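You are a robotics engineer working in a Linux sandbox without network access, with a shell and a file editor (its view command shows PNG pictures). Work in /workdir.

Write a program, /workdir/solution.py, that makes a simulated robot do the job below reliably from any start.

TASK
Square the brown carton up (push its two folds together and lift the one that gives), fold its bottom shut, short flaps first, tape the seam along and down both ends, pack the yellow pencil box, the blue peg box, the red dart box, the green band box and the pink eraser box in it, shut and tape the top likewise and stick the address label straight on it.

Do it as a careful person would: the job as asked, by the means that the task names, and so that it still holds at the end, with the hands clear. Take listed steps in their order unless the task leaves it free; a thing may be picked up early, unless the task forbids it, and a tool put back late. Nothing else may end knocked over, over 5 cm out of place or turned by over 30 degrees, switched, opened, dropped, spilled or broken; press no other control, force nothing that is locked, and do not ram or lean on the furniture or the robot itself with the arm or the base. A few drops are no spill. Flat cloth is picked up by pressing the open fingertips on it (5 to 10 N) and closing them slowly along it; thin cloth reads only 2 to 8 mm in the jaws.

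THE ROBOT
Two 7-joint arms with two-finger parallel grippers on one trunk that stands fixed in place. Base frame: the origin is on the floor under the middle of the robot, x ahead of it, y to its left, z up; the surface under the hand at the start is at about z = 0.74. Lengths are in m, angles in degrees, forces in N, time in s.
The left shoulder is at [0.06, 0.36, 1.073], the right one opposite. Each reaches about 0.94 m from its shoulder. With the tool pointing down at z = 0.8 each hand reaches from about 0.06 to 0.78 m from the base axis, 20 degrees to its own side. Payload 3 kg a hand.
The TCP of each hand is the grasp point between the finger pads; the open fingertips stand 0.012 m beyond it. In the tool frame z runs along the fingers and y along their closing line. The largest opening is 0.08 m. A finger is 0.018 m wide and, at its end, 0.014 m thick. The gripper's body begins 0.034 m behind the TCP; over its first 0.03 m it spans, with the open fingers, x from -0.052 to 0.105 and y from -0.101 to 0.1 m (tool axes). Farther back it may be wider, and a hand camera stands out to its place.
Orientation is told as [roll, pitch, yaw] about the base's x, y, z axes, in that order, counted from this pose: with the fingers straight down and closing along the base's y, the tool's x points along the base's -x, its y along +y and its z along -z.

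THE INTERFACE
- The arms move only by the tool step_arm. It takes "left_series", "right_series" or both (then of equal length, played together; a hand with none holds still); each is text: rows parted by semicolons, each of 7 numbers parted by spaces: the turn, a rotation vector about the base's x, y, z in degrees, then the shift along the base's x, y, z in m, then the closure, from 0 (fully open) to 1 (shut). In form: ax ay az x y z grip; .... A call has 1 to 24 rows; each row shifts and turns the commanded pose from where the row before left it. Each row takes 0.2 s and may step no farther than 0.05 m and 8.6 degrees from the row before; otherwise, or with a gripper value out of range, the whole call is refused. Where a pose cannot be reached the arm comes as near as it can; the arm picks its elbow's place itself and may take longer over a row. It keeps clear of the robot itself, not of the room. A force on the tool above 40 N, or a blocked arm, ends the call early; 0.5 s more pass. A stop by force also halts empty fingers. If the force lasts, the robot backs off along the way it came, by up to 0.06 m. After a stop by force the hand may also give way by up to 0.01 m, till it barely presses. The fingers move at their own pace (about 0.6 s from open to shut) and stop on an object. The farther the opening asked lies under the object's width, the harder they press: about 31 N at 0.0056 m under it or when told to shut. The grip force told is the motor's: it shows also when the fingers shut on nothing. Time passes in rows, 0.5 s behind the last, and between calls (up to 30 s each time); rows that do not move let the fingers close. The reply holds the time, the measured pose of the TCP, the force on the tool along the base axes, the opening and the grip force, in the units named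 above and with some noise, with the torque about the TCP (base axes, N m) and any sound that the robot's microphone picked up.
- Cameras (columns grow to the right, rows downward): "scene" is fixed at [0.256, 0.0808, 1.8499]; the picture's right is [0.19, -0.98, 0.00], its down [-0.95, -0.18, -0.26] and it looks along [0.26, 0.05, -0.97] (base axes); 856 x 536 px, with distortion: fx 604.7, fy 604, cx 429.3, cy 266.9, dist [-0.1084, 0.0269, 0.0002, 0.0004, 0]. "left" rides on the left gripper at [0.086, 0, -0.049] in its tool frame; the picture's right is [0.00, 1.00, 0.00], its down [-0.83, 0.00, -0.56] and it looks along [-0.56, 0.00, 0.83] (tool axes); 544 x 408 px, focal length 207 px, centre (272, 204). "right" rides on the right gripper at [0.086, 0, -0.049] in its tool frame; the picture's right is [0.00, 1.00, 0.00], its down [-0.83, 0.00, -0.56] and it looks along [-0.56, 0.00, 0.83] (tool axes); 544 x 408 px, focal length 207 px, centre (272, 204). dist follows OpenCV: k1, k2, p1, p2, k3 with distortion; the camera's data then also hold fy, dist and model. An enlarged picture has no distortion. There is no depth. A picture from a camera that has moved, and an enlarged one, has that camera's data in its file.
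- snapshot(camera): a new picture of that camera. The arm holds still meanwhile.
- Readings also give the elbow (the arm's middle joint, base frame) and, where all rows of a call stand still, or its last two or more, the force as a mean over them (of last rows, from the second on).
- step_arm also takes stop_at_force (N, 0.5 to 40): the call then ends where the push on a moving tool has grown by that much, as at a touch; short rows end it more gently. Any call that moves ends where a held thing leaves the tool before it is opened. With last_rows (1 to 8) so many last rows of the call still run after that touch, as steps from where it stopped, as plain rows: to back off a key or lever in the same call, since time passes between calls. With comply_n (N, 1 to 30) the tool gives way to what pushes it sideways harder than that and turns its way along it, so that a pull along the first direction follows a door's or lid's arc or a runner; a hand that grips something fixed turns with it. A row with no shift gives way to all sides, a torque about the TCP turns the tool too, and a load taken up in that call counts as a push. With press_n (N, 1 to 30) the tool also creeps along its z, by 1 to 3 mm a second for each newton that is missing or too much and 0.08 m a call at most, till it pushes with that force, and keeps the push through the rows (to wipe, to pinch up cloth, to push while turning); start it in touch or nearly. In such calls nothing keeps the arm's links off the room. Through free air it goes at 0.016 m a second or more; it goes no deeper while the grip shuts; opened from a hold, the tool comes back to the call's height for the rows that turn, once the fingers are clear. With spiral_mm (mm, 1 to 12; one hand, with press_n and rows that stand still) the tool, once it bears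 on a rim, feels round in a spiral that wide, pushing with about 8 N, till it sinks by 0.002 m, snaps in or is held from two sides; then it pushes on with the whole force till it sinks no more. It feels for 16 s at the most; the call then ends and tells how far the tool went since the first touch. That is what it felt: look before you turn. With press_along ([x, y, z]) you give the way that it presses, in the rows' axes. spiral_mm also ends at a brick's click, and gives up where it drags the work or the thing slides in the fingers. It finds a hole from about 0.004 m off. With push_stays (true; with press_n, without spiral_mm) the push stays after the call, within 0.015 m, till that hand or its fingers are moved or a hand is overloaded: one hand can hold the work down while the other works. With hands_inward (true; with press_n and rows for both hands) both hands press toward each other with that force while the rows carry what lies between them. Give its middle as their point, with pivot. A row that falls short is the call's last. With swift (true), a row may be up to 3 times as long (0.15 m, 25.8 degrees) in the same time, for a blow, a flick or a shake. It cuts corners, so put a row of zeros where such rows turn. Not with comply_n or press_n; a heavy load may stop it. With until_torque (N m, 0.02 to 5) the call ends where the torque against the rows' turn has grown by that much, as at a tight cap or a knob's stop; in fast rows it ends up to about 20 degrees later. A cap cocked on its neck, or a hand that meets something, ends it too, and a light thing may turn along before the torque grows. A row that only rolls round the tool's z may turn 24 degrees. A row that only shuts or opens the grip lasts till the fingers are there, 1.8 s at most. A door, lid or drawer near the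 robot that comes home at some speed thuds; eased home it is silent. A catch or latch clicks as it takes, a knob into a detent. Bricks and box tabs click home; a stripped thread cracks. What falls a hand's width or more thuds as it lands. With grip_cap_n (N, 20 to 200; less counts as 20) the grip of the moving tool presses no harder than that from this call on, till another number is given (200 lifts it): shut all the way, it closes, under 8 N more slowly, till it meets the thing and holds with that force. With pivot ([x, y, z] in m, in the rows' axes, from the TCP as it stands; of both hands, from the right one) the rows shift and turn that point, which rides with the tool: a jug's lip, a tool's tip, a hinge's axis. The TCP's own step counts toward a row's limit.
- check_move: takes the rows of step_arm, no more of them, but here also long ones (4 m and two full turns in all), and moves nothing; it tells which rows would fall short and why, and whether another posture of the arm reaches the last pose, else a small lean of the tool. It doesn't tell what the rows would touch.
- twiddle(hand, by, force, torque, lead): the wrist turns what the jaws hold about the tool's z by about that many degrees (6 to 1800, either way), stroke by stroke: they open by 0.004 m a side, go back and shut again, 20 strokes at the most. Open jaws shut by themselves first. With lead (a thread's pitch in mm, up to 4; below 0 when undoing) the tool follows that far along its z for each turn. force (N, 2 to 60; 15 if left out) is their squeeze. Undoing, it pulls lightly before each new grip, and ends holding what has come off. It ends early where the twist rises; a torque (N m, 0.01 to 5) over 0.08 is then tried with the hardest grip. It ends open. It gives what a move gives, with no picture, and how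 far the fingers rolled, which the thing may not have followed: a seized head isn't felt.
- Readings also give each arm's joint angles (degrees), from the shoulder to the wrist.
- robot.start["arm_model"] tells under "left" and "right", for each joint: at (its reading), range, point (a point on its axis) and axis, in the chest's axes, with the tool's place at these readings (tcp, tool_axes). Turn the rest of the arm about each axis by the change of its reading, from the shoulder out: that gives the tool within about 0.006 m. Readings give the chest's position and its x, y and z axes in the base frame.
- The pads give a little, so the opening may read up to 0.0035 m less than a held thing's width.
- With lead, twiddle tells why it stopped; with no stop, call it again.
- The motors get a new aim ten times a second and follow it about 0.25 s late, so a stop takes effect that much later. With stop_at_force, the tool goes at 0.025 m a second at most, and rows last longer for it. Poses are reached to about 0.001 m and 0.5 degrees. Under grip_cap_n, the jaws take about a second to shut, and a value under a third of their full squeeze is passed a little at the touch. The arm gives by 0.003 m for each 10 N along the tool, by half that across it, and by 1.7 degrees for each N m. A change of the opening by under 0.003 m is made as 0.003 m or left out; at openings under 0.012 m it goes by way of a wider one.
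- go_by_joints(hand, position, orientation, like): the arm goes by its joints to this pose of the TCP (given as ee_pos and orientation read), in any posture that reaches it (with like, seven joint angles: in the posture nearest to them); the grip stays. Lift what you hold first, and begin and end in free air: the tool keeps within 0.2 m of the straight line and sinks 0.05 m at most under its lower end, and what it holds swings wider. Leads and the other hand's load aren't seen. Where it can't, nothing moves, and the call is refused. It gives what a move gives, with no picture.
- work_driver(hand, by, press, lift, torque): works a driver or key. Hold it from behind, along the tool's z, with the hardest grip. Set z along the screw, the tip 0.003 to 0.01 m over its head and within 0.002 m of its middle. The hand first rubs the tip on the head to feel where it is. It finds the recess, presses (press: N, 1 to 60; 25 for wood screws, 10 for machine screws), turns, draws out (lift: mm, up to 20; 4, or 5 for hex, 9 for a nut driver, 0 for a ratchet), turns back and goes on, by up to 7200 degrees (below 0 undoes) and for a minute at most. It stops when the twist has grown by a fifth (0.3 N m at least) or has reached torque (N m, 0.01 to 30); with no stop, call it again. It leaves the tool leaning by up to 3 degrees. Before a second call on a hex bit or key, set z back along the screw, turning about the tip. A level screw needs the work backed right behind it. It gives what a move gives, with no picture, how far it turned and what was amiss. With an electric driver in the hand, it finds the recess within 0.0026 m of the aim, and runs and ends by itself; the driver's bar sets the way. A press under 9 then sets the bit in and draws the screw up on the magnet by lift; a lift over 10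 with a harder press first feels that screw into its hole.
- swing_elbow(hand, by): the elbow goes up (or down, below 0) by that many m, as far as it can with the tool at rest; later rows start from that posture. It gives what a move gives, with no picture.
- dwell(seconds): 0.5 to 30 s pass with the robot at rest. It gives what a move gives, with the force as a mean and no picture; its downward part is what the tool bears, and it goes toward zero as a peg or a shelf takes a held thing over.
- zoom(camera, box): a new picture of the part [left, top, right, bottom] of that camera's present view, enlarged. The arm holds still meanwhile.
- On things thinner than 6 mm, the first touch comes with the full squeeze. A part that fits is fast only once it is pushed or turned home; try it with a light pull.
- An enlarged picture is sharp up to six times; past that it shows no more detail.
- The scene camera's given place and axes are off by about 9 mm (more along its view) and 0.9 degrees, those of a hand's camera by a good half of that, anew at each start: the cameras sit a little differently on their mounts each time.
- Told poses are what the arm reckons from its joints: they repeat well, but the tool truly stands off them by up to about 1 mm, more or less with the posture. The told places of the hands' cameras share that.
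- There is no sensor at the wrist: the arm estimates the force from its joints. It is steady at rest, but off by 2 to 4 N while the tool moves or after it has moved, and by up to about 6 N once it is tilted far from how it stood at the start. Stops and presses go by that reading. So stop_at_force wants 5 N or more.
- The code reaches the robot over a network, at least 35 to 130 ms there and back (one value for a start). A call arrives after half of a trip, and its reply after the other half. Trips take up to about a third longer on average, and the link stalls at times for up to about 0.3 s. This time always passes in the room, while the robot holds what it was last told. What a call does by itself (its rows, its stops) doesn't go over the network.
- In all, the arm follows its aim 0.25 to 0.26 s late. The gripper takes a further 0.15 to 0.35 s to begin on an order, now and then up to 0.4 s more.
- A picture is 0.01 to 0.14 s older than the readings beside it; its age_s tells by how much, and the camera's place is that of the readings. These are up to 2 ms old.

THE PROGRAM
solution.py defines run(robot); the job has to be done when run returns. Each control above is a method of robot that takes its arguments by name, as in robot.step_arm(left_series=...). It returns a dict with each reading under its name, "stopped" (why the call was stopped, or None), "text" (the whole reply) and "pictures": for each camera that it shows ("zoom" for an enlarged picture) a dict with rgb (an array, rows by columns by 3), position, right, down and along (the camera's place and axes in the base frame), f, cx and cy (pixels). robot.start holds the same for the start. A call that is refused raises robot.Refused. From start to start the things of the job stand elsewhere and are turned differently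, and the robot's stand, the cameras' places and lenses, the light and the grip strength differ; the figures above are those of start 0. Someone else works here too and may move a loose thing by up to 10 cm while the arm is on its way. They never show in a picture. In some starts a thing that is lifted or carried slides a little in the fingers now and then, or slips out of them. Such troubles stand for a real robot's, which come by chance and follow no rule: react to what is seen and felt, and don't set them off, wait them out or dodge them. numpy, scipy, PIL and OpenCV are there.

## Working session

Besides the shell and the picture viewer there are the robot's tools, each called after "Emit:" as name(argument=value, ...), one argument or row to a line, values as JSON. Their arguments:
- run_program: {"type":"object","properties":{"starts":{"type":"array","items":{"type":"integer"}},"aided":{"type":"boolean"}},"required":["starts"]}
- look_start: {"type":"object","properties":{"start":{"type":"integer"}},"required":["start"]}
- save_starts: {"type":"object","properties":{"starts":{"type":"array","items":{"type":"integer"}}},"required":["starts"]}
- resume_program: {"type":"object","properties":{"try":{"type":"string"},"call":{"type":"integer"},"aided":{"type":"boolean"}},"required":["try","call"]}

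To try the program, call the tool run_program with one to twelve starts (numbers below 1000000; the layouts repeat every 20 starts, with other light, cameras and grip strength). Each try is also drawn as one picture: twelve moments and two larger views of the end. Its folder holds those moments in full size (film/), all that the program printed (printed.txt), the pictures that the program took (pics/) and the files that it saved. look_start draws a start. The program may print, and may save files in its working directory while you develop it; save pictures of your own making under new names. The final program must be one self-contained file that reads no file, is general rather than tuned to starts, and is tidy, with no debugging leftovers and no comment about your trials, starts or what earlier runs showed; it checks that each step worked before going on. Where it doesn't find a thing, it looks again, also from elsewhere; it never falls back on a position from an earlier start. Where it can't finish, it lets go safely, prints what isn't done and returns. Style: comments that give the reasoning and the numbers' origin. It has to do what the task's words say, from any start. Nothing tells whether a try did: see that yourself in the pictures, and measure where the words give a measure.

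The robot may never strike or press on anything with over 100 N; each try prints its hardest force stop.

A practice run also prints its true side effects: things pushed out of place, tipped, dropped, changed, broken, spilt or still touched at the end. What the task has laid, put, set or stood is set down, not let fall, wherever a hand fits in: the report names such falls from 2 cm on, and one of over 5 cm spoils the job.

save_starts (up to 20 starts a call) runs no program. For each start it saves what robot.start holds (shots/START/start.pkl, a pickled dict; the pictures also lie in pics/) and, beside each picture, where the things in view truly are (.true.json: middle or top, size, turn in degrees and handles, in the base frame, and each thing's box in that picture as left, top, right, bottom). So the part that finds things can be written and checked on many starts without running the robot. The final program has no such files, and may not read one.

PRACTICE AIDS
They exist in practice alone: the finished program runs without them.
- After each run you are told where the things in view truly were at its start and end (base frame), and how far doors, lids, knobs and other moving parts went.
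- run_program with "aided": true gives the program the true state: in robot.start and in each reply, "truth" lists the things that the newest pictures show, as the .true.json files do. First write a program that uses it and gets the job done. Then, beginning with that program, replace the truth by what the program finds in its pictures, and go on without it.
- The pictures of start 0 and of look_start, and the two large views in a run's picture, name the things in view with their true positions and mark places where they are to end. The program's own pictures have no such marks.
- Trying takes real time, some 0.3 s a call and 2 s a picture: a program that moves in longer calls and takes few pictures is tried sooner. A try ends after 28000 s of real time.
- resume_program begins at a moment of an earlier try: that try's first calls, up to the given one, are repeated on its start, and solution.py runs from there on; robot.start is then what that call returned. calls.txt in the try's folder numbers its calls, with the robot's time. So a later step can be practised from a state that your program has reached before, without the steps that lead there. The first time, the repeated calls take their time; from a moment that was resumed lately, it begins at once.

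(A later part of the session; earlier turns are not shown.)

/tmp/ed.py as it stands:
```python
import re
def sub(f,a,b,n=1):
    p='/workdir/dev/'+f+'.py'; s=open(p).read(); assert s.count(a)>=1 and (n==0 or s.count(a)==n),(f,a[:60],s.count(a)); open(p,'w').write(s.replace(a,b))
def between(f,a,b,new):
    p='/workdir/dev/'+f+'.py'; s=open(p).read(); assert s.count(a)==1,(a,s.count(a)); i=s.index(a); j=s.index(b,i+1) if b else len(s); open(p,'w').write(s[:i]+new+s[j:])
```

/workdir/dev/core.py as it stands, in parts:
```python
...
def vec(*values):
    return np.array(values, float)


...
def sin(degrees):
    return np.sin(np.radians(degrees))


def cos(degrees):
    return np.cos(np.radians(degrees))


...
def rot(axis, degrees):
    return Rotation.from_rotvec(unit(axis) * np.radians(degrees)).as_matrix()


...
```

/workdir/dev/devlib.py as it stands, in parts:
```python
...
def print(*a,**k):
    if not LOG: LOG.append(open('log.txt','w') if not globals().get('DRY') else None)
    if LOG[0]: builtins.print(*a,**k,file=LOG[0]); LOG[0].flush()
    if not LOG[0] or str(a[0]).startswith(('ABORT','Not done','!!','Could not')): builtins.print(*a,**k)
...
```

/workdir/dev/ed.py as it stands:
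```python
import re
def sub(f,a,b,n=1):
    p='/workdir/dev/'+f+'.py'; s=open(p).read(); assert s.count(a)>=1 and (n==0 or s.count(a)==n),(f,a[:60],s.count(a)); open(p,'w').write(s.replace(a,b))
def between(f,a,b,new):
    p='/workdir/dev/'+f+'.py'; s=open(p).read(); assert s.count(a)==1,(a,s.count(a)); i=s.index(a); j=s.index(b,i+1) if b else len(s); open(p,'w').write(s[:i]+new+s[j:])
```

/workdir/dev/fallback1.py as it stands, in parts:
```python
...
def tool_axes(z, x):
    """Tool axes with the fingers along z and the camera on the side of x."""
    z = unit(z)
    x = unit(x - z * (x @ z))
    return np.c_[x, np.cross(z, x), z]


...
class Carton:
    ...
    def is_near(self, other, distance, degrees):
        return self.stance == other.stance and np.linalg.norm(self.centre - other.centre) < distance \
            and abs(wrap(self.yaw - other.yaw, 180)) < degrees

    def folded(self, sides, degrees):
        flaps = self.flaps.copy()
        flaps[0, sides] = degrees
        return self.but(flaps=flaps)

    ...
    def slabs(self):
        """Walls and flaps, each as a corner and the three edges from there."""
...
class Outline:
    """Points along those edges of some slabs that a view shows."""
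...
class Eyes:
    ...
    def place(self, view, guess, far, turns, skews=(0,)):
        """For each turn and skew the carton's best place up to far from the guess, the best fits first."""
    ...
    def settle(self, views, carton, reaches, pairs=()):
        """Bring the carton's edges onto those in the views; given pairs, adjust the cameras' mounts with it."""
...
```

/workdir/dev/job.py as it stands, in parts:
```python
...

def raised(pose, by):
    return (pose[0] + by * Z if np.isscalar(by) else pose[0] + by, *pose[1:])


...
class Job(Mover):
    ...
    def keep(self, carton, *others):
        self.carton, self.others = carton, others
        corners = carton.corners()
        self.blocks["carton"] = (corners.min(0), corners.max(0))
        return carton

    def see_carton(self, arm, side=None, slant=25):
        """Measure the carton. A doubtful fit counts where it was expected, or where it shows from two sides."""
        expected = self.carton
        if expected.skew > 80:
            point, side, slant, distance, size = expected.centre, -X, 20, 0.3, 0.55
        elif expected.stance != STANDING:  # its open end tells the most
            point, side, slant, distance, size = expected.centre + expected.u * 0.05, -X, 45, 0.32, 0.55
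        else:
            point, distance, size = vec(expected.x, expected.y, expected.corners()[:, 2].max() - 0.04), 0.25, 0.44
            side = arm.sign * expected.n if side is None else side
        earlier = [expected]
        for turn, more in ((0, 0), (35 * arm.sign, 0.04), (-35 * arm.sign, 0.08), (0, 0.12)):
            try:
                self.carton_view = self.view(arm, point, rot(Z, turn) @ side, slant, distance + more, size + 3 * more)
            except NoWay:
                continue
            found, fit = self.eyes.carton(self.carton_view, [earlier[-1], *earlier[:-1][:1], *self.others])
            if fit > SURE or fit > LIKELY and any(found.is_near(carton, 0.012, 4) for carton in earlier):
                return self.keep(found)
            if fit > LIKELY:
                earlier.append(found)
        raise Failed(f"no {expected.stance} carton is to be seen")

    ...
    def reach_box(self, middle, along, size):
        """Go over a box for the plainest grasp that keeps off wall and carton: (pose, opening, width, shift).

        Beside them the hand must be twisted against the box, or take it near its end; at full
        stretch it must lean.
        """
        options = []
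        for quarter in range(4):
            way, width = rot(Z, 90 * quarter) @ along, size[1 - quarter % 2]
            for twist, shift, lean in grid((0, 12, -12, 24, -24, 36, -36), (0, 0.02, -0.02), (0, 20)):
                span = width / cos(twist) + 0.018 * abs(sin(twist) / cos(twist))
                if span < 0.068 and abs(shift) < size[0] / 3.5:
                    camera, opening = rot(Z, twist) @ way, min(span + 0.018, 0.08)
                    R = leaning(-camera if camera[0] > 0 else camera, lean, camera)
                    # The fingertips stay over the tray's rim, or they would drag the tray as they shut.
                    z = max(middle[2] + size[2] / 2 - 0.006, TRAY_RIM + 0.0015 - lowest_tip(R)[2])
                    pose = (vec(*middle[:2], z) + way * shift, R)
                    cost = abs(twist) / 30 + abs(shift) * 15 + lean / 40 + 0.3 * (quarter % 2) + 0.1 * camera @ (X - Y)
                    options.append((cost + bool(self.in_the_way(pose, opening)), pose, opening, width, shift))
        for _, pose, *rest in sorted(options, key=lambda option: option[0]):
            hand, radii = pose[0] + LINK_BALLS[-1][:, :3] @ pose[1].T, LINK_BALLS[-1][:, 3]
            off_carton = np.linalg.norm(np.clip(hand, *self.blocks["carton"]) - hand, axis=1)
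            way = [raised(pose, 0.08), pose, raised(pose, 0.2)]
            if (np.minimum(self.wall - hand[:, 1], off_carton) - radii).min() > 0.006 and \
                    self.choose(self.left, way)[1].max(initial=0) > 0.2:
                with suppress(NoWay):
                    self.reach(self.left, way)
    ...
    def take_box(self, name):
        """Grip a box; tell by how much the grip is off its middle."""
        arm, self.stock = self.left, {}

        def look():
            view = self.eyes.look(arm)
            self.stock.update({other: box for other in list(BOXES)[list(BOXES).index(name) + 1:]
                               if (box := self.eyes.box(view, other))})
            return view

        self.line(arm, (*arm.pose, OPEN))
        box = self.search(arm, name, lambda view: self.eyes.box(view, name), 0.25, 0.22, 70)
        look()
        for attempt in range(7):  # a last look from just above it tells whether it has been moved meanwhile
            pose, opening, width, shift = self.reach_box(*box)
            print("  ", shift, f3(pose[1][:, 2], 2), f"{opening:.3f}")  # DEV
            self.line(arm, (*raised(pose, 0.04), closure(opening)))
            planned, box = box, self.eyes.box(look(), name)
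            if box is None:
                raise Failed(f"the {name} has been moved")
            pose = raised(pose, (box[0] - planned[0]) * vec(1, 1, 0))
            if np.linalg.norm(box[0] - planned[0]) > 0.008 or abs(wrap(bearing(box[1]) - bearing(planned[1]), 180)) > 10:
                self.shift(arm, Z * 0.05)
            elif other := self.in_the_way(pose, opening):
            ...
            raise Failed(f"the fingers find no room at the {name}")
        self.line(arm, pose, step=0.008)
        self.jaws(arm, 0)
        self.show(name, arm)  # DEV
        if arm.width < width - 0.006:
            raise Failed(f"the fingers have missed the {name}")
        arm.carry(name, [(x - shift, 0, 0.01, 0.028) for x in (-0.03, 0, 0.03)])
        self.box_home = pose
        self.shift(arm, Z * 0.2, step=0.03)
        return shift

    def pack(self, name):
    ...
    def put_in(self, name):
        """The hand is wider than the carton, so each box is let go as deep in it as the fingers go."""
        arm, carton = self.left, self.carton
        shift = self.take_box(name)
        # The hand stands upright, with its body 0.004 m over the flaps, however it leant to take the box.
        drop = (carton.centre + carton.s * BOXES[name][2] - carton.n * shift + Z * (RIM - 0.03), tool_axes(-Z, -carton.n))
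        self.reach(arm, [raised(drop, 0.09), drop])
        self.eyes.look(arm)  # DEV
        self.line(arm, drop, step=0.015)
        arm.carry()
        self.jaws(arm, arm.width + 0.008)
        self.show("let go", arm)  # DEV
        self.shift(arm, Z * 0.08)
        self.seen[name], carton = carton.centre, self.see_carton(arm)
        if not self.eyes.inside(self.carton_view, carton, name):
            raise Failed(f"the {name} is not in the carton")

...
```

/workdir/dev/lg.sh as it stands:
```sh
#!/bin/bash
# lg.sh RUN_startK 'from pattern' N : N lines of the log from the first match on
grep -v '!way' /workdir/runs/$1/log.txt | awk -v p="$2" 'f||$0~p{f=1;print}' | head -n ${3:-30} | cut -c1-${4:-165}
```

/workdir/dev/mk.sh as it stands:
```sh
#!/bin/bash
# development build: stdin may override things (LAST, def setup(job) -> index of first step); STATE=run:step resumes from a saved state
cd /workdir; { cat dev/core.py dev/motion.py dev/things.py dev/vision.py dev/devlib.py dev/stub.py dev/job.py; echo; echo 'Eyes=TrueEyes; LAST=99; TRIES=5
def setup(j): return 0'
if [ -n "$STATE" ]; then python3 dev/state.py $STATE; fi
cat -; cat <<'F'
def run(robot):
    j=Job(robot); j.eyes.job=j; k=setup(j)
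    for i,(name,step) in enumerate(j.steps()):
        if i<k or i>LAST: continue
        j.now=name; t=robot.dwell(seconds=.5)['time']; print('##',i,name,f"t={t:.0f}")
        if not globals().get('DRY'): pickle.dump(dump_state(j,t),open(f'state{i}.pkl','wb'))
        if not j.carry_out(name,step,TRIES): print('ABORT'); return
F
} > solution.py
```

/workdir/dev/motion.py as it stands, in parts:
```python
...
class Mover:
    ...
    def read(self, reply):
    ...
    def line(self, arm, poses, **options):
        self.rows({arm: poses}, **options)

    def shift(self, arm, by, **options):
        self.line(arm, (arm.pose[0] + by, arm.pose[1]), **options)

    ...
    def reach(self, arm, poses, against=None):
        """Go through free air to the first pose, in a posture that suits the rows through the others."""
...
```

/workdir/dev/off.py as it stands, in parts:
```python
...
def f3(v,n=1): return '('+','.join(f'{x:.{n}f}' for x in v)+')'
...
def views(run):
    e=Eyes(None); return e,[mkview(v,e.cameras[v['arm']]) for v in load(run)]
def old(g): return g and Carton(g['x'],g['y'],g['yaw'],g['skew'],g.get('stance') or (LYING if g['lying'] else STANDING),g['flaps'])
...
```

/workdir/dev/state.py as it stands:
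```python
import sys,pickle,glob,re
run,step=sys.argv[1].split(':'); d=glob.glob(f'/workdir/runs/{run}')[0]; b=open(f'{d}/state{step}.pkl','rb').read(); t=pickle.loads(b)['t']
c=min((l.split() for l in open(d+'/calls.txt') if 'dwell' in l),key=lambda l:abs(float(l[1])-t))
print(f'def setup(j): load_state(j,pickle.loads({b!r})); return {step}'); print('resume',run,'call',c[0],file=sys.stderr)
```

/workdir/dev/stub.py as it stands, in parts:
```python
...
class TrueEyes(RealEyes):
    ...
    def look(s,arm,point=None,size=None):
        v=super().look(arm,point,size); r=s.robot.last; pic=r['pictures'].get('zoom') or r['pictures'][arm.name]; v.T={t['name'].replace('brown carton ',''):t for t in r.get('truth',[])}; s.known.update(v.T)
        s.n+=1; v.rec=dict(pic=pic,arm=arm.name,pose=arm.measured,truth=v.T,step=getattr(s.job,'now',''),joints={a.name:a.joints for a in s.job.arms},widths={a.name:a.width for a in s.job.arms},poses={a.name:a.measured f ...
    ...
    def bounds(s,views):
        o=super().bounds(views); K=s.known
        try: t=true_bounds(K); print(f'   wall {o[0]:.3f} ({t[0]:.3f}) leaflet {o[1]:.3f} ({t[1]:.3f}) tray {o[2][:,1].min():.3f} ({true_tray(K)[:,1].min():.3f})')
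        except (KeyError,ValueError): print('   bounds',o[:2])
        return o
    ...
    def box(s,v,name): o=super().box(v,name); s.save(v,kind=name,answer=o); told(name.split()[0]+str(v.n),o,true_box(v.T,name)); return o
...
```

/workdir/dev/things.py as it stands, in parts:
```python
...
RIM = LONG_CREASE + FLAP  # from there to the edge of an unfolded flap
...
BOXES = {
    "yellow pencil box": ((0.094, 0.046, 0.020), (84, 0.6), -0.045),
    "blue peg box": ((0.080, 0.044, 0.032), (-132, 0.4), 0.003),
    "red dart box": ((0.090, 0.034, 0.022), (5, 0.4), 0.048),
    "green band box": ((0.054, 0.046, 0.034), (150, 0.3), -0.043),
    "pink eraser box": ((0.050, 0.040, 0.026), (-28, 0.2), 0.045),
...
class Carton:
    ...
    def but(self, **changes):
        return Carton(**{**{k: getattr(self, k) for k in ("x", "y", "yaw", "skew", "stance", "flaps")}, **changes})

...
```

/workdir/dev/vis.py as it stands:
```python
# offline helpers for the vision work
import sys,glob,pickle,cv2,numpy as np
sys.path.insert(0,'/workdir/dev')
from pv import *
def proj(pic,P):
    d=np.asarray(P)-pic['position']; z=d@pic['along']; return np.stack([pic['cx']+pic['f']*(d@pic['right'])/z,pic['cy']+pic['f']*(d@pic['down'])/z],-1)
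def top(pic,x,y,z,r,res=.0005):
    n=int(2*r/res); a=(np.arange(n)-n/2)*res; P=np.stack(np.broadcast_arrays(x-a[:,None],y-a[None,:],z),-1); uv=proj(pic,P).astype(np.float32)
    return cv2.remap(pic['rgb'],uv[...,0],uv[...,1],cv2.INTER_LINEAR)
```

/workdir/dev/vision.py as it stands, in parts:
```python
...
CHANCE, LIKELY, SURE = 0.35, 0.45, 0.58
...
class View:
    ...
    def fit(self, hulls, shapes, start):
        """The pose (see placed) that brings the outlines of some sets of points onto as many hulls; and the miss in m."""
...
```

```bash
cd /workdir; sed -n '1,15p;/^class Outline/,/    def bounds/p' dev/vision.py; python3 dev/pv.py 108_start120 3 400 68 70 71; cat dev/tcart2.py
```

```text
# ---------------------------------------------------------------- seeing

CAMERA_PLACE = vec(0.086, 0, -0.049)  # in tool axes, as told
CAMERA_AXES = np.c_[Y, vec(-0.827, 0, -0.562), vec(-0.562, 0, 0.827)]  # right, down, along
PICTURE, FOCAL = vec(544, 408), 207.0
MOUNT_ERROR = (0.005,) * 3 + (0.007,) * 3
WOOD_TINT, TRAY_TINT = 0.08 + 0.24j, -0.13 - 0.06j
# How well the carton's outline lies on edges, from 0 to 1: a clear line gives about 0.9 and cluttered
# ground about 0.3. A wrong guess can match half of its edges, so only more than that is sure.
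CHANCE, LIKELY, SURE = 0.35, 0.45, 0.58
FAINT = 0.018  # an edge counts from this change of tone a pixel on; wood grain and flutes stay under it


class Outline:
    """Points along those edges of some slabs that a view shows."""

    def __init__(self, view, slabs, spacing=0.008):
        self.view = view
        spots = []
        for k, sizes in enumerate(np.linalg.norm(slabs[:, 1:], axis=2)):
            for axis in np.flatnonzero(sizes > 0.02):
                n = round(sizes[axis] / spacing)
                local = np.roll(np.c_[np.repeat((np.arange(n) + 0.5) / n, 4), np.tile([(0, 0), (0, 1), (1, 0), (1, 1)], (n, 1))], axis, 1)
                spots.append(np.c_[np.tile((k, axis), (4 * n, 1)), local])
        spots = np.concatenate(spots)
        self.slab, axis, self.local = spots[:, 0].astype(int), spots[:, 1].astype(int), spots[:, 2:]
        points = self.points(slabs)
        keep = np.flatnonzero(view.shows(points, slabs))
        # Only a step in depth or a sharp bend makes an edge; an unbent crease is just a soft line.
        aside = np.cross(points - view.eye()[0], slabs[self.slab, 1 + axis])[keep]
        aside *= 0.0003 / np.linalg.norm(aside, axis=1, keepdims=True)
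        (a, m), (b, n) = (view.cast(points[keep] + k * aside, slabs) for k in (1, -1))
        keep = keep[(np.abs(a - b) > 0.003) | (np.abs((m * n).sum(1)) < 0.8)]
        self.slab, self.local, self.start = self.slab[keep], self.local[keep], points[keep]
        self.pixels = view.pixels(self.start)
        way = view.pixels(self.start + slabs[self.slab, 1 + axis[keep]] * 0.01) - self.pixels
        self.way = way / np.linalg.norm(way, axis=1, keepdims=True)
        self.normal = self.way[:, ::-1] * (1, -1)

    def points(self, slabs):
        return slabs[self.slab, 0] + np.einsum("ni,nij->nj", self.local, slabs[self.slab, 1:])

    def support(self, shifts=np.zeros((1, 3)), wide=False):
        """For each shift of the slabs, how well each point lies on an edge of its own direction."""
        direction = np.round(np.degrees(np.arctan2(*self.way.T[::-1])) / 15).astype(int) % 12
        x, y = np.moveaxis(np.clip(self.view.pixels(self.start + shifts[:, None]), -1, PICTURE).astype(int), -1, 0)
        return (self.view.wide_edges if wide else self.view.edges)[direction, y, x]

    def snap(self, reach):
        """Find the picture's edge beside each point, up to reach pixels off, and how far it is to be trusted."""
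        steps = np.arange(-reach - 1, reach + 1.1, 0.5)
        across = self.pixels[:, None] + self.normal[:, None] * steps[:, None]
        profile = np.mean([sample(self.view.tones, across + self.way[:, None] * d) for d in range(-4, 5)], 0)
        slope = np.linalg.norm(profile[:, 2:] - profile[:, :-2], axis=2) / (profile[..., :1].mean(1) + 20)
        before, here, after = slope[:, :-2], slope[:, 1:-1], slope[:, 2:]
        clear = np.where((here >= before) & (here > after), here ** 2 / (here ** 2 + FAINT ** 2), 0)
        rows = np.arange(len(clear)), (clear * np.exp(-(steps[2:-2] / reach) ** 2)).argmax(1)
        rest = (after - before)[rows] / np.maximum(4 * (2 * here - before - after)[rows], 1e-9)
        self.found = self.pixels + self.normal * (steps[2:-2][rows[1]] + np.clip(rest, -0.25, 0.25))[:, None]
        self.trust = clear[rows]
        return self

    def misses(self, slabs, mount=None):
        return self.trust * ((self.view.pixels(self.points(slabs), mount) - self.found) * self.normal).sum(1)


def robust_line(x, y, tolerance):
    """Slope and offset of the line that most points lie on, and their share."""
    i, j = np.random.default_rng(0).integers(len(x), size=(2, 200))
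    slopes = (y[i] - y[j]) / (x[i] - x[j] + 1e-9)
    near = np.abs(y - y[i, None] - slopes[:, None] * (x - x[i, None])) < tolerance
    best = near[near.sum(1).argmax()]
    return np.polyfit(x[best], y[best], 1), best.mean()


class Eyes:
    """Finds things in the hand cameras' pictures. Each finder gives None where it is not sure."""

    def __init__(self, robot):
        self.robot = robot
        self.cameras = {"left": Camera(), "right": Camera()}

    def look(self, arm, point=None, size=None):
        """The whole picture, or an enlarged part that is size wide at point."""
        if point is None:
            picture = self.robot.snapshot(camera=arm.name)["pictures"][arm.name]
        else:
            d = ((point - arm.measured[0]) @ arm.measured[1] - CAMERA_PLACE) @ CAMERA_AXES
            half = PICTURE / 2 * min(1, FOCAL * size / d[2] / PICTURE[0])
            middle = np.clip(PICTURE / 2 + FOCAL * d[:2] / d[2], half, PICTURE - half)
            box = np.r_[middle - half, middle + half].round().astype(int).tolist()
            picture = self.robot.zoom(camera=arm.name, box=box)["pictures"]["zoom"]
        return View(arm, picture, self.cameras[arm.name])

    def calibrate(self, views):
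        """Learn each camera's colours from the table, and its mount from matching spots and the flat carton."""
        for view in views[::len(views) // 2]:
            points = grid(np.arange(0.38, 0.65, 0.005), np.arange(-0.4, 0.5, 0.005), (TABLE,))
            hues = sample(view.raw_hues, view.pixels(points[view.shows(points)]))
            # Wood and card are the yellowest of the large things, and of the two the wood is the cooler.
            view.camera.wood = np.percentile(hues[np.abs(hues[:, 1] - np.percentile(hues[:, 1], 70)) < 0.07], 25, axis=0)
        pairs, flat = [Pair(a, b) for a, b in combinations(views, 2)], Carton(0.48, -0.03, 0, 88, FLAT)
        self.settle([], flat, (12, 4, 1.5), pairs)
        flat = self.place(views[0], flat, 0.15, range(-180, 180, 4))[0]
        flat = self.settle(views[:1], flat, (5, 3))
        return self.settle(views, flat, (4, 3, 2, 2), pairs)

    def place(self, view, guess, far, turns, skews=(0,)):
        """For each turn and skew the carton's best place up to far from the guess, the best fits first."""
        step = far ** 0.6 / 45
        steps = step * np.arange(-round(far / step), round(far / step) + 1)
        shifts, fits = grid(steps, steps, (0,)), []
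        for turn, skew, _ in grid(turns, skews, (0,)):
            carton = guess.but(yaw=wrap(guess.yaw + turn), skew=guess.skew + skew)
            score = (Outline(view, carton.slabs(), 0.012).support(shifts, far > 0.05) - CHANCE).sum(1)
            dx, dy, _ = shifts[score.argmax()]
            fits.append((score.max(), carton.but(x=carton.x + dx, y=carton.y + dy)))
        return [carton for _, carton in sorted(fits, key=lambda fit: -fit[0])]

    def settle(self, views, carton, reaches, pairs=()):
        """Bring the carton's edges onto those in the views; given pairs, adjust the cameras' mounts with it."""
        cameras = list(self.cameras.values()) if pairs else []
        # How far each number may be off; that counts only where the edges say little. Flaps that
        # are folded right down cannot move, and they leave the carton no skew.
        bends = (carton.flaps[0] < 80) * float(carton.stance != FLAT)
        loose = vec(0.01, 0.01, 5, 5 * bends.min(), *bends, *MOUNT_ERROR * len(cameras))
        usual = vec(carton.x, carton.y, carton.yaw, carton.skew, *carton.flaps[0], *np.zeros(6 * len(cameras)))
        off = vec(*np.zeros(8), *np.ravel([camera.mount / MOUNT_ERROR for camera in cameras]))

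        def model(off):
            x = usual + off * loose
            return (carton.but(x=x[0], y=x[1], yaw=x[2], skew=x[3], flaps=[x[4:8], carton.flaps[1]]),
                    dict(zip(cameras, x[8:].reshape(-1, 6))))

        def misses(off):
            fitted, mounts = model(off)
            slabs = fitted.slabs()
            return np.concatenate([outline.misses(slabs, mounts.get(outline.view.camera)) for outline in outlines]
                                  + [pair.misses(mounts) for pair in pairs] + [0.3 * off])

        for reach in reaches:
            outlines = [Outline(view, model(off)[0].slabs(), 0.005).snap(reach) for view in views]
            off = least_squares(misses, off, loss="cauchy", f_scale=reach / 4, max_nfev=15).x
            for camera, mount in model(off)[1].items():
                camera.mount = mount
        return model(off)[0]

    def carton(self, view, guesses):
        """The carton near the first guess, or else wherever any guess fits best; and how well it fits."""
        def score(carton):
            return (Outline(view, carton.slabs()).support() - CHANCE).sum()

        def refined(carton):
            return self.settle([view], self.place(view, carton, 0.004, (-0.5, 0, 0.5), 1.5 * skews)[0], (2.5, 2))

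        best = (None, 0)
        for guess, wide in [(guesses[0], False)] + [(guess, True) for guess in guesses]:
            shut = guess.flaps.max() > 80
            skews = vec(0) if shut or guess.skew > 80 else vec(-1, 0, 1)
            carton = guess.but(skew=0) if shut else guess
            if wide:
                carton = self.place(view, carton, 0.13, range(-60, 61, 4), 8 * skews)[0]
            rivals = self.place(view, carton, 0.02, np.arange(-7.5, 8, 1.5), np.unique(np.add.outer(9 * skews, 3 * skews)))[:3]
            for side in np.flatnonzero((guess.flaps[0] > 20) & (guess.flaps[0] < 80)):
                angle = max(np.arange(-4, 80, 2), key=lambda a: score(rivals[0].folded(side, a)))
                rivals = [rival.folded(side, angle) for rival in rivals]
            carton = max(map(refined, rivals), key=score)
            best = max(best, (carton, Outline(view, carton.slabs()).support().mean()), key=lambda found: found[1])
            if best[1] > SURE:
                break
        return best

    def bounds(self, views):
exec(open('/workdir/dev/off.py').read())
E_=[]
for run in sys.argv[1:]:
    e,V=views(run); t0=time.time(); n=0
    for i,v in enumerate(V):
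        r=v.rec
        if r.get('kind')!='carton' or not r.get('answer'): continue
        for k,c in r['cams'].items(): vars(e.cameras[k]).update(c)
        g,t=old(r['guess']),old(r['answer'])
        if g.stance!=t.stance: continue
        o,q=e.carton(v,[g]); n+=1
        if r['arm']=='right': e.gapes(v,o); print('   dark',f'{e.dark:.2f}',f3(t.flaps[0],0),f'{o.yaw-t.yaw:.1f}')
        d=vec((o.x-t.x)*1e3,(o.y-t.y)*1e3,o.yaw-t.yaw,o.skew-t.skew,np.abs(o.flaps[0]-t.flaps[0]).max(),q); E_.append(d)
        if np.hypot(*d[:2])>3 or abs(d[2])>1 or d[4]>8 or q<.58 or 55<t.flaps[0,3]<80: print(run,i+1,r['arm'],r['step'][:15],f3(d,2),f3(o.flaps[0],0))
    print(run,n,f'{(time.time()-t0)/n:.1f}s each')
print('rms',f3(np.sqrt(np.mean(np.square(E_),0)),2))
```

View /workdir/pics/m.png

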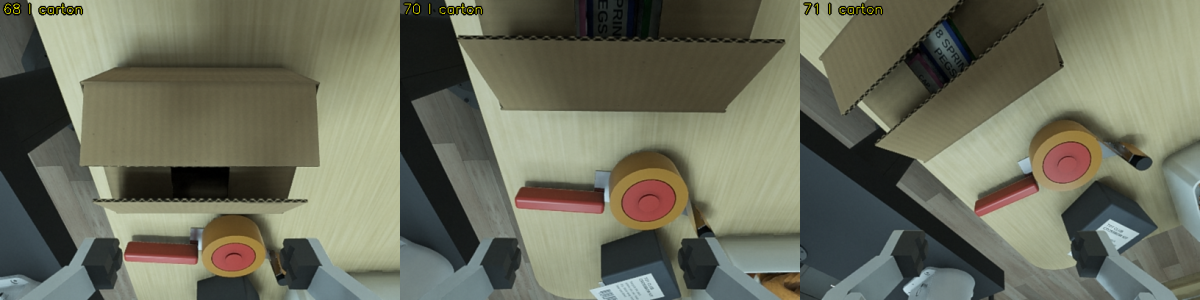

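```bash
cd /workdir; cat > /tmp/e.py <<'E'
exec(open('/workdir/dev/ed.py').read())
between('vision','    def carton(self, view, guesses):','    def bounds(self','''    def carton(self, view, guesses):
        """The carton as the best of the guesses has it, near by or else anywhere; and how well it fits."""
        def support(carton):
            return Outline(view, carton.slabs()).support()

        def score(carton):
            return (support(carton) - CHANCE).sum()

        def fitted(guess, wide):
            shut = guess.flaps.max() > 80
            skews = vec(0) if shut or guess.skew > 80 else vec(-1, 0, 1)
            carton = guess.but(skew=0) if shut else guess
            if wide:
                carton = self.place(view, carton, 0.13, range(-60, 61, 4), 8 * skews)[0]
            rivals = self.place(view, carton, 0.02, np.arange(-7.5, 8, 1.5), np.unique(np.add.outer(9 * skews, 3 * skews)))[:3]
            for side in np.flatnonzero((guess.flaps[0] > 20) & (guess.flaps[0] < 80)):
                angle = max(np.arange(-4, 80, 2), key=lambda a: score(rivals[0].folded(side, a)))
                rivals = [rival.folded(side, angle) for rival in rivals]
            return [self.settle([view], self.place(view, rival, 0.004, (-0.5, 0, 0.5), 1.5 * skews)[0], (2.5, 2)) for rival in rivals]

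        found = []
        for wide in (False, True):
            found = [max(found + [carton for guess in guesses for carton in fitted(guess, wide)], key=score)]
            if support(found[0]).mean() > SURE:
                break
        return found[0], support(found[0]).mean()

''')
sub('job','''            if fit > SURE or fit > LIKELY and any(found.is_near(carton, 0.012, 4) for carton in earlier):
                return self.keep(found)''','''            if fit > SURE and any(found.is_near(carton, 0.03, 10) for carton in (*earlier, *self.others)) or \\
                    fit > LIKELY and any(found.is_near(carton, 0.012, 4) for carton in earlier):
                return self.keep(found)''')
sub('job','''        """Measure the carton. A doubtful fit counts where it was expected, or where it shows from two sides."""''','''        """Measure the carton. A fit counts near where it was expected, or where it shows from two sides."""''')
# twist
sub('job','''        """Go over a box for the plainest grasp that keeps off wall and carton: (pose, opening, width, shift).''','''        """Go over a box for the plainest grasp that keeps off wall and carton: (pose, opening, width, twist, shift).''')
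sub('job','''pose, opening, width, shift))''','''pose, opening, width, twist, shift))''')
sub('job','''                span = width / cos(twist) + 0.018 * abs(sin(twist) / cos(twist))
                if span < 0.068 and abs(shift) < size[0] / 3.5:
                    camera, opening = rot(Z, twist) @ way, min(span + 0.018, 0.08)''','''                if span(width, twist) < 0.068 and abs(shift) < size[0] / 3.5:
                    camera, opening = rot(Z, twist) @ way, min(span(width, twist) + 0.018, 0.08)''')
sub('job','''def raised(pose, by):''','''def span(width, twist):
    """The opening of the jaws, 0.018 m wide, on a box that they hold twisted by so many degrees."""
    return (width + 0.018 * np.abs(sin(twist))) / cos(twist)


def raised(pose, by):''')
sub('job','''            pose, opening, width, shift = self.reach_box(*box)
            print("  ", shift,''','''            pose, opening, width, twist, shift = self.reach_box(*box)
            print("  ", twist, shift,''')
sub('job','''        """Grip a box; tell by how much the grip is off its middle."""''','''        """Grip and lift a box; tell its width, and how the hand was twisted and shifted against it."""''')
sub('job','''        self.shift(arm, Z * 0.2, step=0.03)
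        return shift
''','''        self.shift(arm, Z * 0.2, step=0.03)
        return width, twist, shift
''')
between('job','        shift = self.take_box(name)','        self.eyes.look(arm)  # DEV\n        self.line(arm, drop','''        width, twist, shift = self.take_box(name)

        def drop():
            # A twisted box mostly turns straight in the jaws; their opening (the pads give by 0.0016 m) tells how far.
            twists = np.linspace(0, twist, 7)
            camera = rot(Z, np.interp(arm.width + 0.0016, span(width, twists), twists)) @ -carton.n
            # The hand stands upright, with its body 0.004 m over the flaps, however it leant to take the box.
            return carton.centre + carton.s * BOXES[name][2] - carton.n * shift + Z * (RIM - 0.03), tool_axes(-Z, camera)

        self.reach(arm, [raised(drop(), 0.09), drop()])
''')
sub('job','''        self.line(arm, drop, step=0.015)''','''        self.line(arm, [raised(drop(), 0.07), drop()], step=0.015)''')
E
python3 /tmp/e.py; sed -n 60,90p dev/stub.py | cut -c1-260; echo 'LAST=11' | STATE=108_start126:7 dev/mk.sh
```

```text
    def label(s,v,*a): o=super().label(v,*a); s.save(v,kind='label',answer=o); told(f'label{v.n}',o,true_label(v.T)); return o
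    def carton(s,v,gs):
        o,q=super().carton(v,gs); o.quality=q; t=told_carton(o,v.T,gs[0]); s.save(v,kind='carton',guess=vars(gs[0]),answer=t and vars(t),found=vars(o)); return o,q
def true_carton(T,guess):
    obs=[]
    for k,t in T.items():
        lng=k=='brown carton' or k.startswith(('front','back'))
        if k=='brown carton' or k.endswith(' wall'): obs.append((lng,0,np.array(t['centre']),t))
        elif k.endswith(' flap'): obs.append((lng,1,np.array(t['pivot']),t))
    if len(obs)<2: return None
    def pts(c,lng,flap):
        o=[]
        for side in((2,3) if lng else (0,1)):
            m,w,inn,_,cr=c.wall(side); m=m-inn*CARD/2
            o+=[(m+c.u*cr,0,side),(m-c.u*cr,1,side)] if flap else [(m,0,side)]
        return o
    def near(c,o): return min(pts(c,o[0],o[1]),key=lambda q:np.linalg.norm(q[0]-o[2]))
    def mk(x): return guess.but(x=x[0],y=x[1],yaw=x[2],skew=x[3])
    x0=vec(guess.x,guess.y,guess.yaw,guess.skew)
    def f(x):
        c=mk(x); r=[near(c,o)[0]-o[2] for o in obs]
        for o in obs:
            if o[1]: a=np.array(o[3]['axis']); w=c.s if o[0] else c.m; r.append((a*np.sign(a@w)-w)*.05)
        return np.r_[np.ravel(r),(x-x0)*vec(.001,.001,1e-5,1e-5)]
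    x=min((least_squares(f,x0+d,x_scale=vec(.01,.01,5,5)) for d in grid((0,-.06,.06),(0,-.06,.06),(0,))@np.eye(3,4)),key=lambda r:r.cost) if np.abs(f(x0)).max()>.02 else least_squares(f,x0,x_scale=vec(.01,.01,5,5))
    c=mk(x.x); fl=c.flaps.copy()
    for o in obs:
        if o[1]: q=near(c,o); fl[q[1],q[2]]=o[3]['now']
    c=c.but(flaps=fl); c.res=float(np.sqrt(np.mean([np.sum((near(c,o)[0]-o[2])**2) for o in obs])))
    if c.res>.008: print('   carton does not fit',c.res,{k:(t.get('centre'),t.get('now')) for k,t in T.items() if 'wall' in k or k=='brown carton'}); return None
    return cresume 108_start126 call 203
```

Emit:
resume_program(
  try="108_start126",
  call=203,
  aided=true,
)

```text
start 126: the program ran to its end; ended at 562 s after 118 calls; force stops 0; side effects: none; picture: runs/109_start126/film.png
truly, at the start (base frame, m): brown carton middle [0.529, -0.012, 0.742], turned -63.0 degrees; yellow pencil box middle [0.559, 0.437, 0.754], turned -2.0 degrees; brown carton inside top [0.493, -0.029, 0.813], turned -63.0 degrees; blue peg box middle [0.553, 0.352, 0.76], turned -2.0 degrees; red dart box middle [0.553, 0.267, 0.755], turned -2.0 degrees; green band box middle [0.666, 0.399, 0.761], turned -2.0 degrees; pink eraser box middle [0.663, 0.299, 0.757], turned -2.0 degrees; address label middle [0.553, -0.513, 0.815], turned -75.0 degrees; brown carton back bottom flap middle [0.52, -0.173, 0.751], turned to 0.0 degrees (shut 90.0, open 0.0); brown carton back wall middle [0.592, -0.136, 0.751], turned to 178.0 degrees (shut 90.0, open 0.0); brown carton back top flap middle [0.665, -0.099, 0.751], turned to 0.0 degrees (shut 90.0, open 0.0); red tape gun middle [0.558, -0.328, 0.769], turned 8.0 degrees; brown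 carton front bottom flap middle [0.456, -0.048, 0.742], turned to 0.0 degrees (shut 90.0, open 0.0); grey stock tray middle [0.603, 0.351, 0.746], turned -2.0 degrees; brown carton left bottom flap middle [0.446, -0.02, 0.748], turned to 0.0 degrees (shut 90.0, open 0.0); brown carton left wall middle [0.515, 0.015, 0.748], turned to 2.0 degrees (shut 90.0, open 0.0)
truly, at the end (base frame, m): brown carton middle [0.525, 0.122, 0.787], turned -3.0 degrees; yellow pencil box middle [0.565, 0.051, 0.757], turned -92.0 degrees; brown carton inside top [0.521, 0.05, 0.748], turned -3.0 degrees; blue peg box middle [0.517, 0.052, 0.76], turned -93.0 degrees; red dart box middle [0.473, 0.054, 0.758], turned -93.0 degrees; green band box middle [0.562, 0.049, 0.784], turned -92.0 degrees; pink eraser box middle [0.475, 0.054, 0.782], turned -93.0 degrees; address label middle [0.553, -0.513, 0.815], turned -75.0 degrees; brown carton front top flap middle [0.525, 0.122, 0.869], turned to 0.2 degrees (shut 90.0, open 0.0); brown carton back top flap middle [0.518, -0.021, 0.869], turned to 0.0 degrees (shut 90.0, open 0.0); brown carton left top flap middle [0.42, 0.056, 0.865], turned to 0.4 degrees (shut 90.0, open 0.0); brown carton right top flap middle [0.623, 0.045, 0.865], turned to -0.1 degrees (shut 90.0, open 0.0); brown carton back wall middle [0.518, -0.022, 0.788], turned to 90.2 degrees (shut 90.0, open 0.0); brown carton left wall middle [0.419, 0.055, 0.788], turned to 89.8 degrees (shut 90.0, open 0.0); brown carton right wall middle [0.623, 0.045, 0.788], turned to 89.8 degrees (shut 90.0, open 0.0); brown carton front bottom flap middle [0.523, 0.086, 0.742], turned to 90.0 degrees (shut 90.0, open 0.0)
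truly, parts that move: brown carton back bottom flap turns from 90 (shut) to 0 (open) degrees: 0 at the start, -1.3 to 90.1 on the way, 89.8 at the end; brown carton back wall turns from 90 (shut) to 0 (open) degrees: 178 at the start, 45 to 178 on the way, 90.2 at the end; brown carton back top flap turns from 90 (shut) to 0 (open) degrees: 0 at the start, 0 to 1.1 on the way, 0 at the end; brown carton front bottom flap turns from 90 (shut) to 0 (open) degrees: 0 at the start, -1.3 to 90.1 on the way, 90 at the end; brown carton left bottom flap turns from 90 (shut) to 0 (open) degrees: 0 at the start, 0 to 109.3 on the way, 89.7 at the end; brown carton left wall turns from 90 (shut) to 0 (open) degrees: 2 at the start, 2 to 135 on the way, 89.8 at the end; brown carton left top flap turns from 90 (shut) to 0 (open) degrees: 0 at the start, 0 to 0.4 on the way, 0.4 at the end; brown carton front top flap turns from 90 (shut) to 0 (open) degrees: 0 at the start, 0 to 2.7 on the way, 0.2 at the end
```

```bash
cd /workdir; grep -h 'box\]\|let go\|^   -\?[0-9]*\.0 ' runs/109_start126/log.txt | cut -c1-110; grep -n 'slipped\|left the tool' runs/108_start120/calls.txt | head -2 | cut -c1-200; dev/lg.sh 108_start122 '## 13' 12 150; echo 'LAST=13' | STATE=108_start120:13 dev/mk.sh
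```

```text
   -24.0 0.0 (0.00,-0.00,-1.00) 0.076
[yellow pencil box] |L (561,436,765) e(0.4,-0.2,-0.1) F(-0.7,-0.3,-0.6) w49.0
[let go] |L (566,48,872) e(0.2,0.1,-0.2) F(0.3,0.2,0.5) w57.1 thud
   0.0 0.0 (0.00,-0.00,-1.00) 0.062
[blue peg box] |L (554,353,769) e(-0.3,0.2,-0.2) F(0.3,-0.1,0.7) w42.9
[let go] |L (517,50,872) e(-0.0,-0.1,-0.4) F(0.2,0.6,0.4) w50.8 thud
   0.0 0.0 (0.00,-0.00,-1.00) 0.052
[red dart box] |L (555,268,766) e(-0.2,-0.1,0.1) F(-1.3,1.1,0.9) w32.5
[let go] |L (473,52,872) e(0.2,-0.0,-0.5) F(0.1,-0.9,1.0) w40.6 thud
   0.0 0.0 (0.00,-0.00,-1.00) 0.064
[green band box] |L (668,400,771) e(0.2,0.4,0.1) F(1.3,-0.6,0.4) w44.7
[let go] |L (563,48,873) e(-0.5,-0.4,0.1) F(-2.0,-0.2,0.4) w52.8
   0.0 0.0 (0.00,-0.00,-1.00) 0.058
   0.0 0.0 (0.00,-0.00,-1.00) 0.058
[pink eraser box] |L (632,380,765) e(0.2,0.0,-0.3) F(-1.8,-0.2,-0.3) w38.6
[let go] |L (476,52,873) e(0.3,-0.1,0.2) F(-0.4,-0.1,1.0) w46.7
## 13 tape the top t=642
[shut] |L (448,52,850) e(0.5,-1.5,5.3) F(0.4,-1.2,12.6) w63.2
   standing (0.519,0.049) d(-2,-0) yaw -2.9 skew 0.0 (85,85,13,81) q0.56 err (-0.3,-1.0) -0.0 0.1 (-5,0,-75,-8)
Could not tape the top: a flap has slipped past the finger that holds it down
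[] |L (448,52,850) e(0.4,-1.3,4.7) F(0.3,-0.1,10.9) w63.5 |R (558,-20,957) e(-0.5,0.5,0.2) F(-0.1,0.3,-0.2) w0.0
   q (54,14,-16,144,-14,13,50) (27,17,3,114,25,51,-104)
    {'back t': 88.0} [[0.523, 0.122, 0.787], -3.0, 90]
   standing (0.520,0.049) d(1,0) yaw -3.0 skew 0.0 (85,85,52,48) q0.81 err (1.1,-1.1) -0.2 -0.0 
[shut] |L (448,52,850) e(0.7,-0.8,4.9) F(0.4,0.3,13.2) w63.4
   standing (0.519,0.050) d(-1,0) yaw -2.9 skew 0.0 (90,90,90,90) q0.59 err (-0.4,-0.8) -0.2 -0.2 
   dark 0.74
    gun78 (0.554,-0.174,0.768) 2 resume 108_start120 call 346
```

```bash
cd /workdir; cp solution.py /tmp/keep_sol.py; cat dev/off.py | cut -c1-200 | head -41; cat > dev/tshut.py <<'E'
exec(open('/workdir/dev/off.py').read())
for run in sys.argv[1:]:
    e,V=views(run)
    for i,v in enumerate(V):
        r=v.rec
        if r.get('kind')!='carton' or r['arm']!='right' or not r.get('answer'): continue
        for k,c in r['cams'].items(): vars(e.cameras[k]).update(c)
        g,t=old(r['guess']),old(r['answer']); a=g.folded([0,1],85).folded([2,3],45); out=[]
        for h in (g,a):
            o,q=e.carton(v,[h]); s=Outline(v,o.slabs()).support(); out.append(f'{f3(o.flaps[0],0)} q{q:.2f} s{(s-CHANCE).sum():.0f} n{s.size}')
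        print(run,i+1,f3(t.flaps[0],0),*out,flush=True)
E
python3 dev/tshut.py 108_start122 108_start121 108_start123 107_start116 107_start117 107_start119
```

```text
# offline: the final code's namespace + saved views
import sys,json,types,time; sys.path.insert(0,'/workdir/dev')
from vis import *
for _f in ('core','things','vision'): exec(compile(open(f'/workdir/dev/{_f}.py').read(),_f+'.py','exec'))
np.set_printoptions(precision=4, suppress=True, linewidth=200)
def f3(v,n=1): return '('+','.join(f'{x:.{n}f}' for x in v)+')'
def mkview(v,cam=None):
    w=View(types.SimpleNamespace(name=v['arm'],measured=v['pose'],width=v.get('widths',{}).get(v['arm'],.08)),v['pic'],cam or Camera()); w.rec=v; return w
def views(run):
    e=Eyes(None); return e,[mkview(v,e.cameras[v['arm']]) for v in load(run)]
def old(g): return g and Carton(g['x'],g['y'],g['yaw'],g['skew'],g.get('stance') or (LYING if g['lying'] else STANDING),g['flaps'])
def true_flat(T):
    P=[];A=[]
    for k,o in (('brown carton',.07),('back wall',-.07),('left wall',.1),('right wall',-.1)):
        if k in T: P.append((np.array(T[k]['centre'][:2]),o))
    for k,t in T.items():
        if k.endswith('wall'): a=np.array(t['axis'][:2]); A.append(a*np.sign(a[0]))
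        if k.endswith('flap'): a=np.array(t['axis'][:2]); a=a*np.sign(a[1]); A.append(vec(a[1],-a[0]))
    if not A or not P: return None
    a=unit(np.mean(A,0)); e=vec(-a[1],a[0]); c=np.mean([p-e*o for p,o in P],0)
    return Carton(*c,np.degrees(np.arctan2(a[1],a[0])),88,FLAT)
def drawn(v,c,k=2,gain=1.2):
    im=cv2.resize(np.clip(v.rgb*gain,0,255).astype(np.uint8),None,fx=k,fy=k,interpolation=cv2.INTER_CUBIC)
    if c is not None:
        o=Outline(v,c if isinstance(c,np.ndarray) else c.slabs()); s=o.support()[0]
        for p,q in zip(o.pixels,s): cv2.circle(im,tuple((p*k-.5).round().astype(int).tolist()),1,(0,255,0) if q>.45 else (255,0,0),-1)
    return im
RUNS=['080_start0','080_start5','080_start11','080_start13','080_start18','077_start0','077_start2','077_start10','077_start11','077_start13','077_start17','073_start6','073_start2','073_start10']
def calviews(run):
    e,V=views(run); C=pickle.load(open('/workdir/dev/cal.pkl','rb'))[run]
    for k in C: vars(e.cameras[k]).update(C[k])
    return e,V
def refviews(run):
    e,V=calviews(run); x=pickle.load(open('/workdir/dev/ref.pkl','rb'))[run][0]; e.cameras['left'].mount,e.cameras['right'].mount=x[:6],x[6:12]; return e,V
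def snapped(v,slabs,k=3,crop=True):
    o=Outline(v,slabs,.008).snap(3); g=200/np.percentile(v.rgb,90)
    im=cv2.resize(np.clip(v.rgb*g,0,255).astype(np.uint8),None,fx=k,fy=k,interpolation=cv2.INTER_CUBIC)
    for p,q,t in zip(o.pixels,o.found,o.trust):
        cv2.circle(im,tuple((p*k-.5).round().astype(int).tolist()),2,(255,0,0),-1)
        if t>.5: cv2.circle(im,tuple((q*k-.5).round().astype(int).tolist()),1,(0,0,255),-1)
    lo,hi=np.maximum(0,o.pixels.min(0)*k-30).astype(int),(o.pixels.max(0)*k+30).astype(int); return im[lo[1]:hi[1],lo[0]:hi[0]] if crop else im
108_start122 18 (90,90,89,89) (90,90,90,90) q0.66 s93 n298 (85,85,14,81) q0.63 s82 n292
108_start122 75 (90,85,88,89) (90,90,90,90) q0.56 s60 n292 (85,85,13,81) q0.56 s57 n268
108_start122 77 (90,90,88,88) (90,90,90,90) q0.59 s65 n272 (85,85,15,73) q0.55 s57 n290
108_start121 17 (90,90,89,89) (90,90,90,90) q0.63 s78 n280 (85,85,57,81) q0.60 s60 n242
108_start121 57 (90,90,89,90) (90,90,90,90) q0.57 s58 n269 (85,85,13,78) q0.52 s42 n257
108_start123 17 (90,90,89,89) (90,90,90,90) q0.63 s80 n281 (85,85,8,76) q0.59 s67 n280
108_start123 73 (90,90,89,89) (90,90,90,90) q0.59 s65 n269 (85,85,8,78) q0.55 s54 n269
107_start116 17 (90,90,88,89) (90,90,90,90) q0.62 s71 n269 (85,85,72,58) q0.52 s61 n361
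107_start116 63 (90,90,87,88) (90,90,90,90) q0.55 s51 n262 (85,85,57,58) q0.51 s47 n297
107_start117 17 (90,90,88,88) (90,90,90,90) q0.63 s77 n275 (85,85,57,57) q0.56 s65 n308
107_start117 57 (90,90,87,88) (90,90,90,90) q0.61 s69 n268 (85,85,18,58) q0.53 s54 n306
107_start119 18 (90,90,89,89) (90,90,90,90) q0.63 s80 n288 (85,85,8,78) q0.58 s63 n274
107_start119 24 (90,90,90,90) (90,90,90,90) q0.52 s64 n368 (85,85,35,61) q0.56 s59 n285
107_start119 73 (90,90,88,88) (90,90,90,90) q0.54 s51 n268 (85,85,35,62) q0.52 s42 n251
```

```bash
cd /workdir; cat > /tmp/e.py <<'E'
exec(open('/workdir/dev/ed.py').read())
between('vision','''        found = []
        for wide in (False, True):''','    def bounds(self','''        fits = []
        for wide in (False, True):
            # The first guess is the expected one. Loose flaps let a wrong one gain a tenth or so by chance.
            fits += [(score(carton) * (1.2 if guess is guesses[0] else 1), carton)
                     for guess in guesses for carton in fitted(guess, wide)]
            best = max(fits, key=lambda fit: fit[0])[1]
            if support(best).mean() > SURE:
                break
        return best, support(best).mean()

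''')
sub('job','[earlier[-1], *earlier[:-1][:1], *self.others]','[*earlier, *self.others]')
E
python3 /tmp/e.py; sed -n '/    def inside/,/    def handle/p' dev/vision.py; echo 'LAST=13' | STATE=108_start120:13 dev/mk.sh
```

```text
    def inside(self, view, carton, name):
        """Whether a box's colour shows in the carton, over 2 cm² or more."""
        spots = grid(np.arange(-0.09, 0.09, 0.002), np.arange(-0.06, 0.06, 0.002), (-0.015,))
        return self.share(view, carton.centre + spots @ carton.axes.T, BOXES[name][1]) * 0.18 * 0.12 > 2e-4

    def gapes(self, view, carton):
        """Whether the dark inside shows through the middle of a top that should be shut."""
        spots = carton.top + grid(np.arange(-0.06, 0.03, 0.003), np.arange(-0.06, 0.06, 0.003), (0,)) @ carton.axes.T
        light = sample(blurred(view.rgb.mean(2), 2), view.pixels(spots))
        self.dark = np.percentile(light, 3) / np.percentile(light, 75)  # DEV
        return np.percentile(light, 3) < 0.4 * np.percentile(light, 75)

    def label(self, view):
        """The middle of the label on its feeder, and the way of its length."""
        z = FEEDER_TOP
        light = blurred(view.rgb.mean(2), 0.8)
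        fits = [(0.003, None)]
        corners = grid((-LABEL_LENGTH / 2, LABEL_LENGTH / 2), (-LABEL_WIDTH / 2, LABEL_WIDTH / 2), (z,))
        for level in np.percentile(light, 99.5) * vec(0.55, 0.7, 0.85):  # it is the whitest thing, but may lie in shade
            area = LABEL_LENGTH * LABEL_WIDTH
            for hull, middle in view.patches((np.abs(view.tint) < 0.11) & (light > level), z, 0.85 * area, 1.15 * area):
                for yaw in (0, 60, 120):
                    x, miss = view.fit([hull], [corners], vec(*middle[:2], yaw))
                    fits.append((miss, (vec(x[0], x[1], z), heading(wrap(x[2], 180)))))
        return min(fits, key=lambda fit: fit[0])[1]

    def label_slant(self, view, carton):
        """Degrees between the seam and the outer edge of the label on the carton's right flap."""
        s, n = np.arange(-0.04, 0.04, 0.002), np.arange(0.028, 0.072, 0.0005)  # beside the tape, which may glare
        spots = carton.top + grid(s, n, (0,)) @ carton.axes.T
        white = sample(np.abs(view.tint), view.pixels(spots)).reshape(len(s), len(n)) < 0.15
        if white.mean() > 0.4:
            return np.degrees(np.arctan(robust_line(s, white.sum(1) * 0.0005, 0.001)[0][0]))

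    def taped(self, view, spots, across):
        """Whether each spot differs from the card on both sides of it, as tape does: it is orange, or it glares."""
        tones = np.dstack([view.tint.real, view.tint.imag, 0.4 * np.log(blurred(view.rgb.mean(2), 1.2) + 4)])
        seen = sample(tones, view.pixels(spots + across * vec(-0.01, 0.01, -0.042, 0.042)[:, None, None]))
        return np.linalg.norm(seen[:2] - seen[2:], axis=2).min(0) > 0.055  # bare card varies by up to 0.03

    def handle(self, view):resume 108_start120 call 346
```

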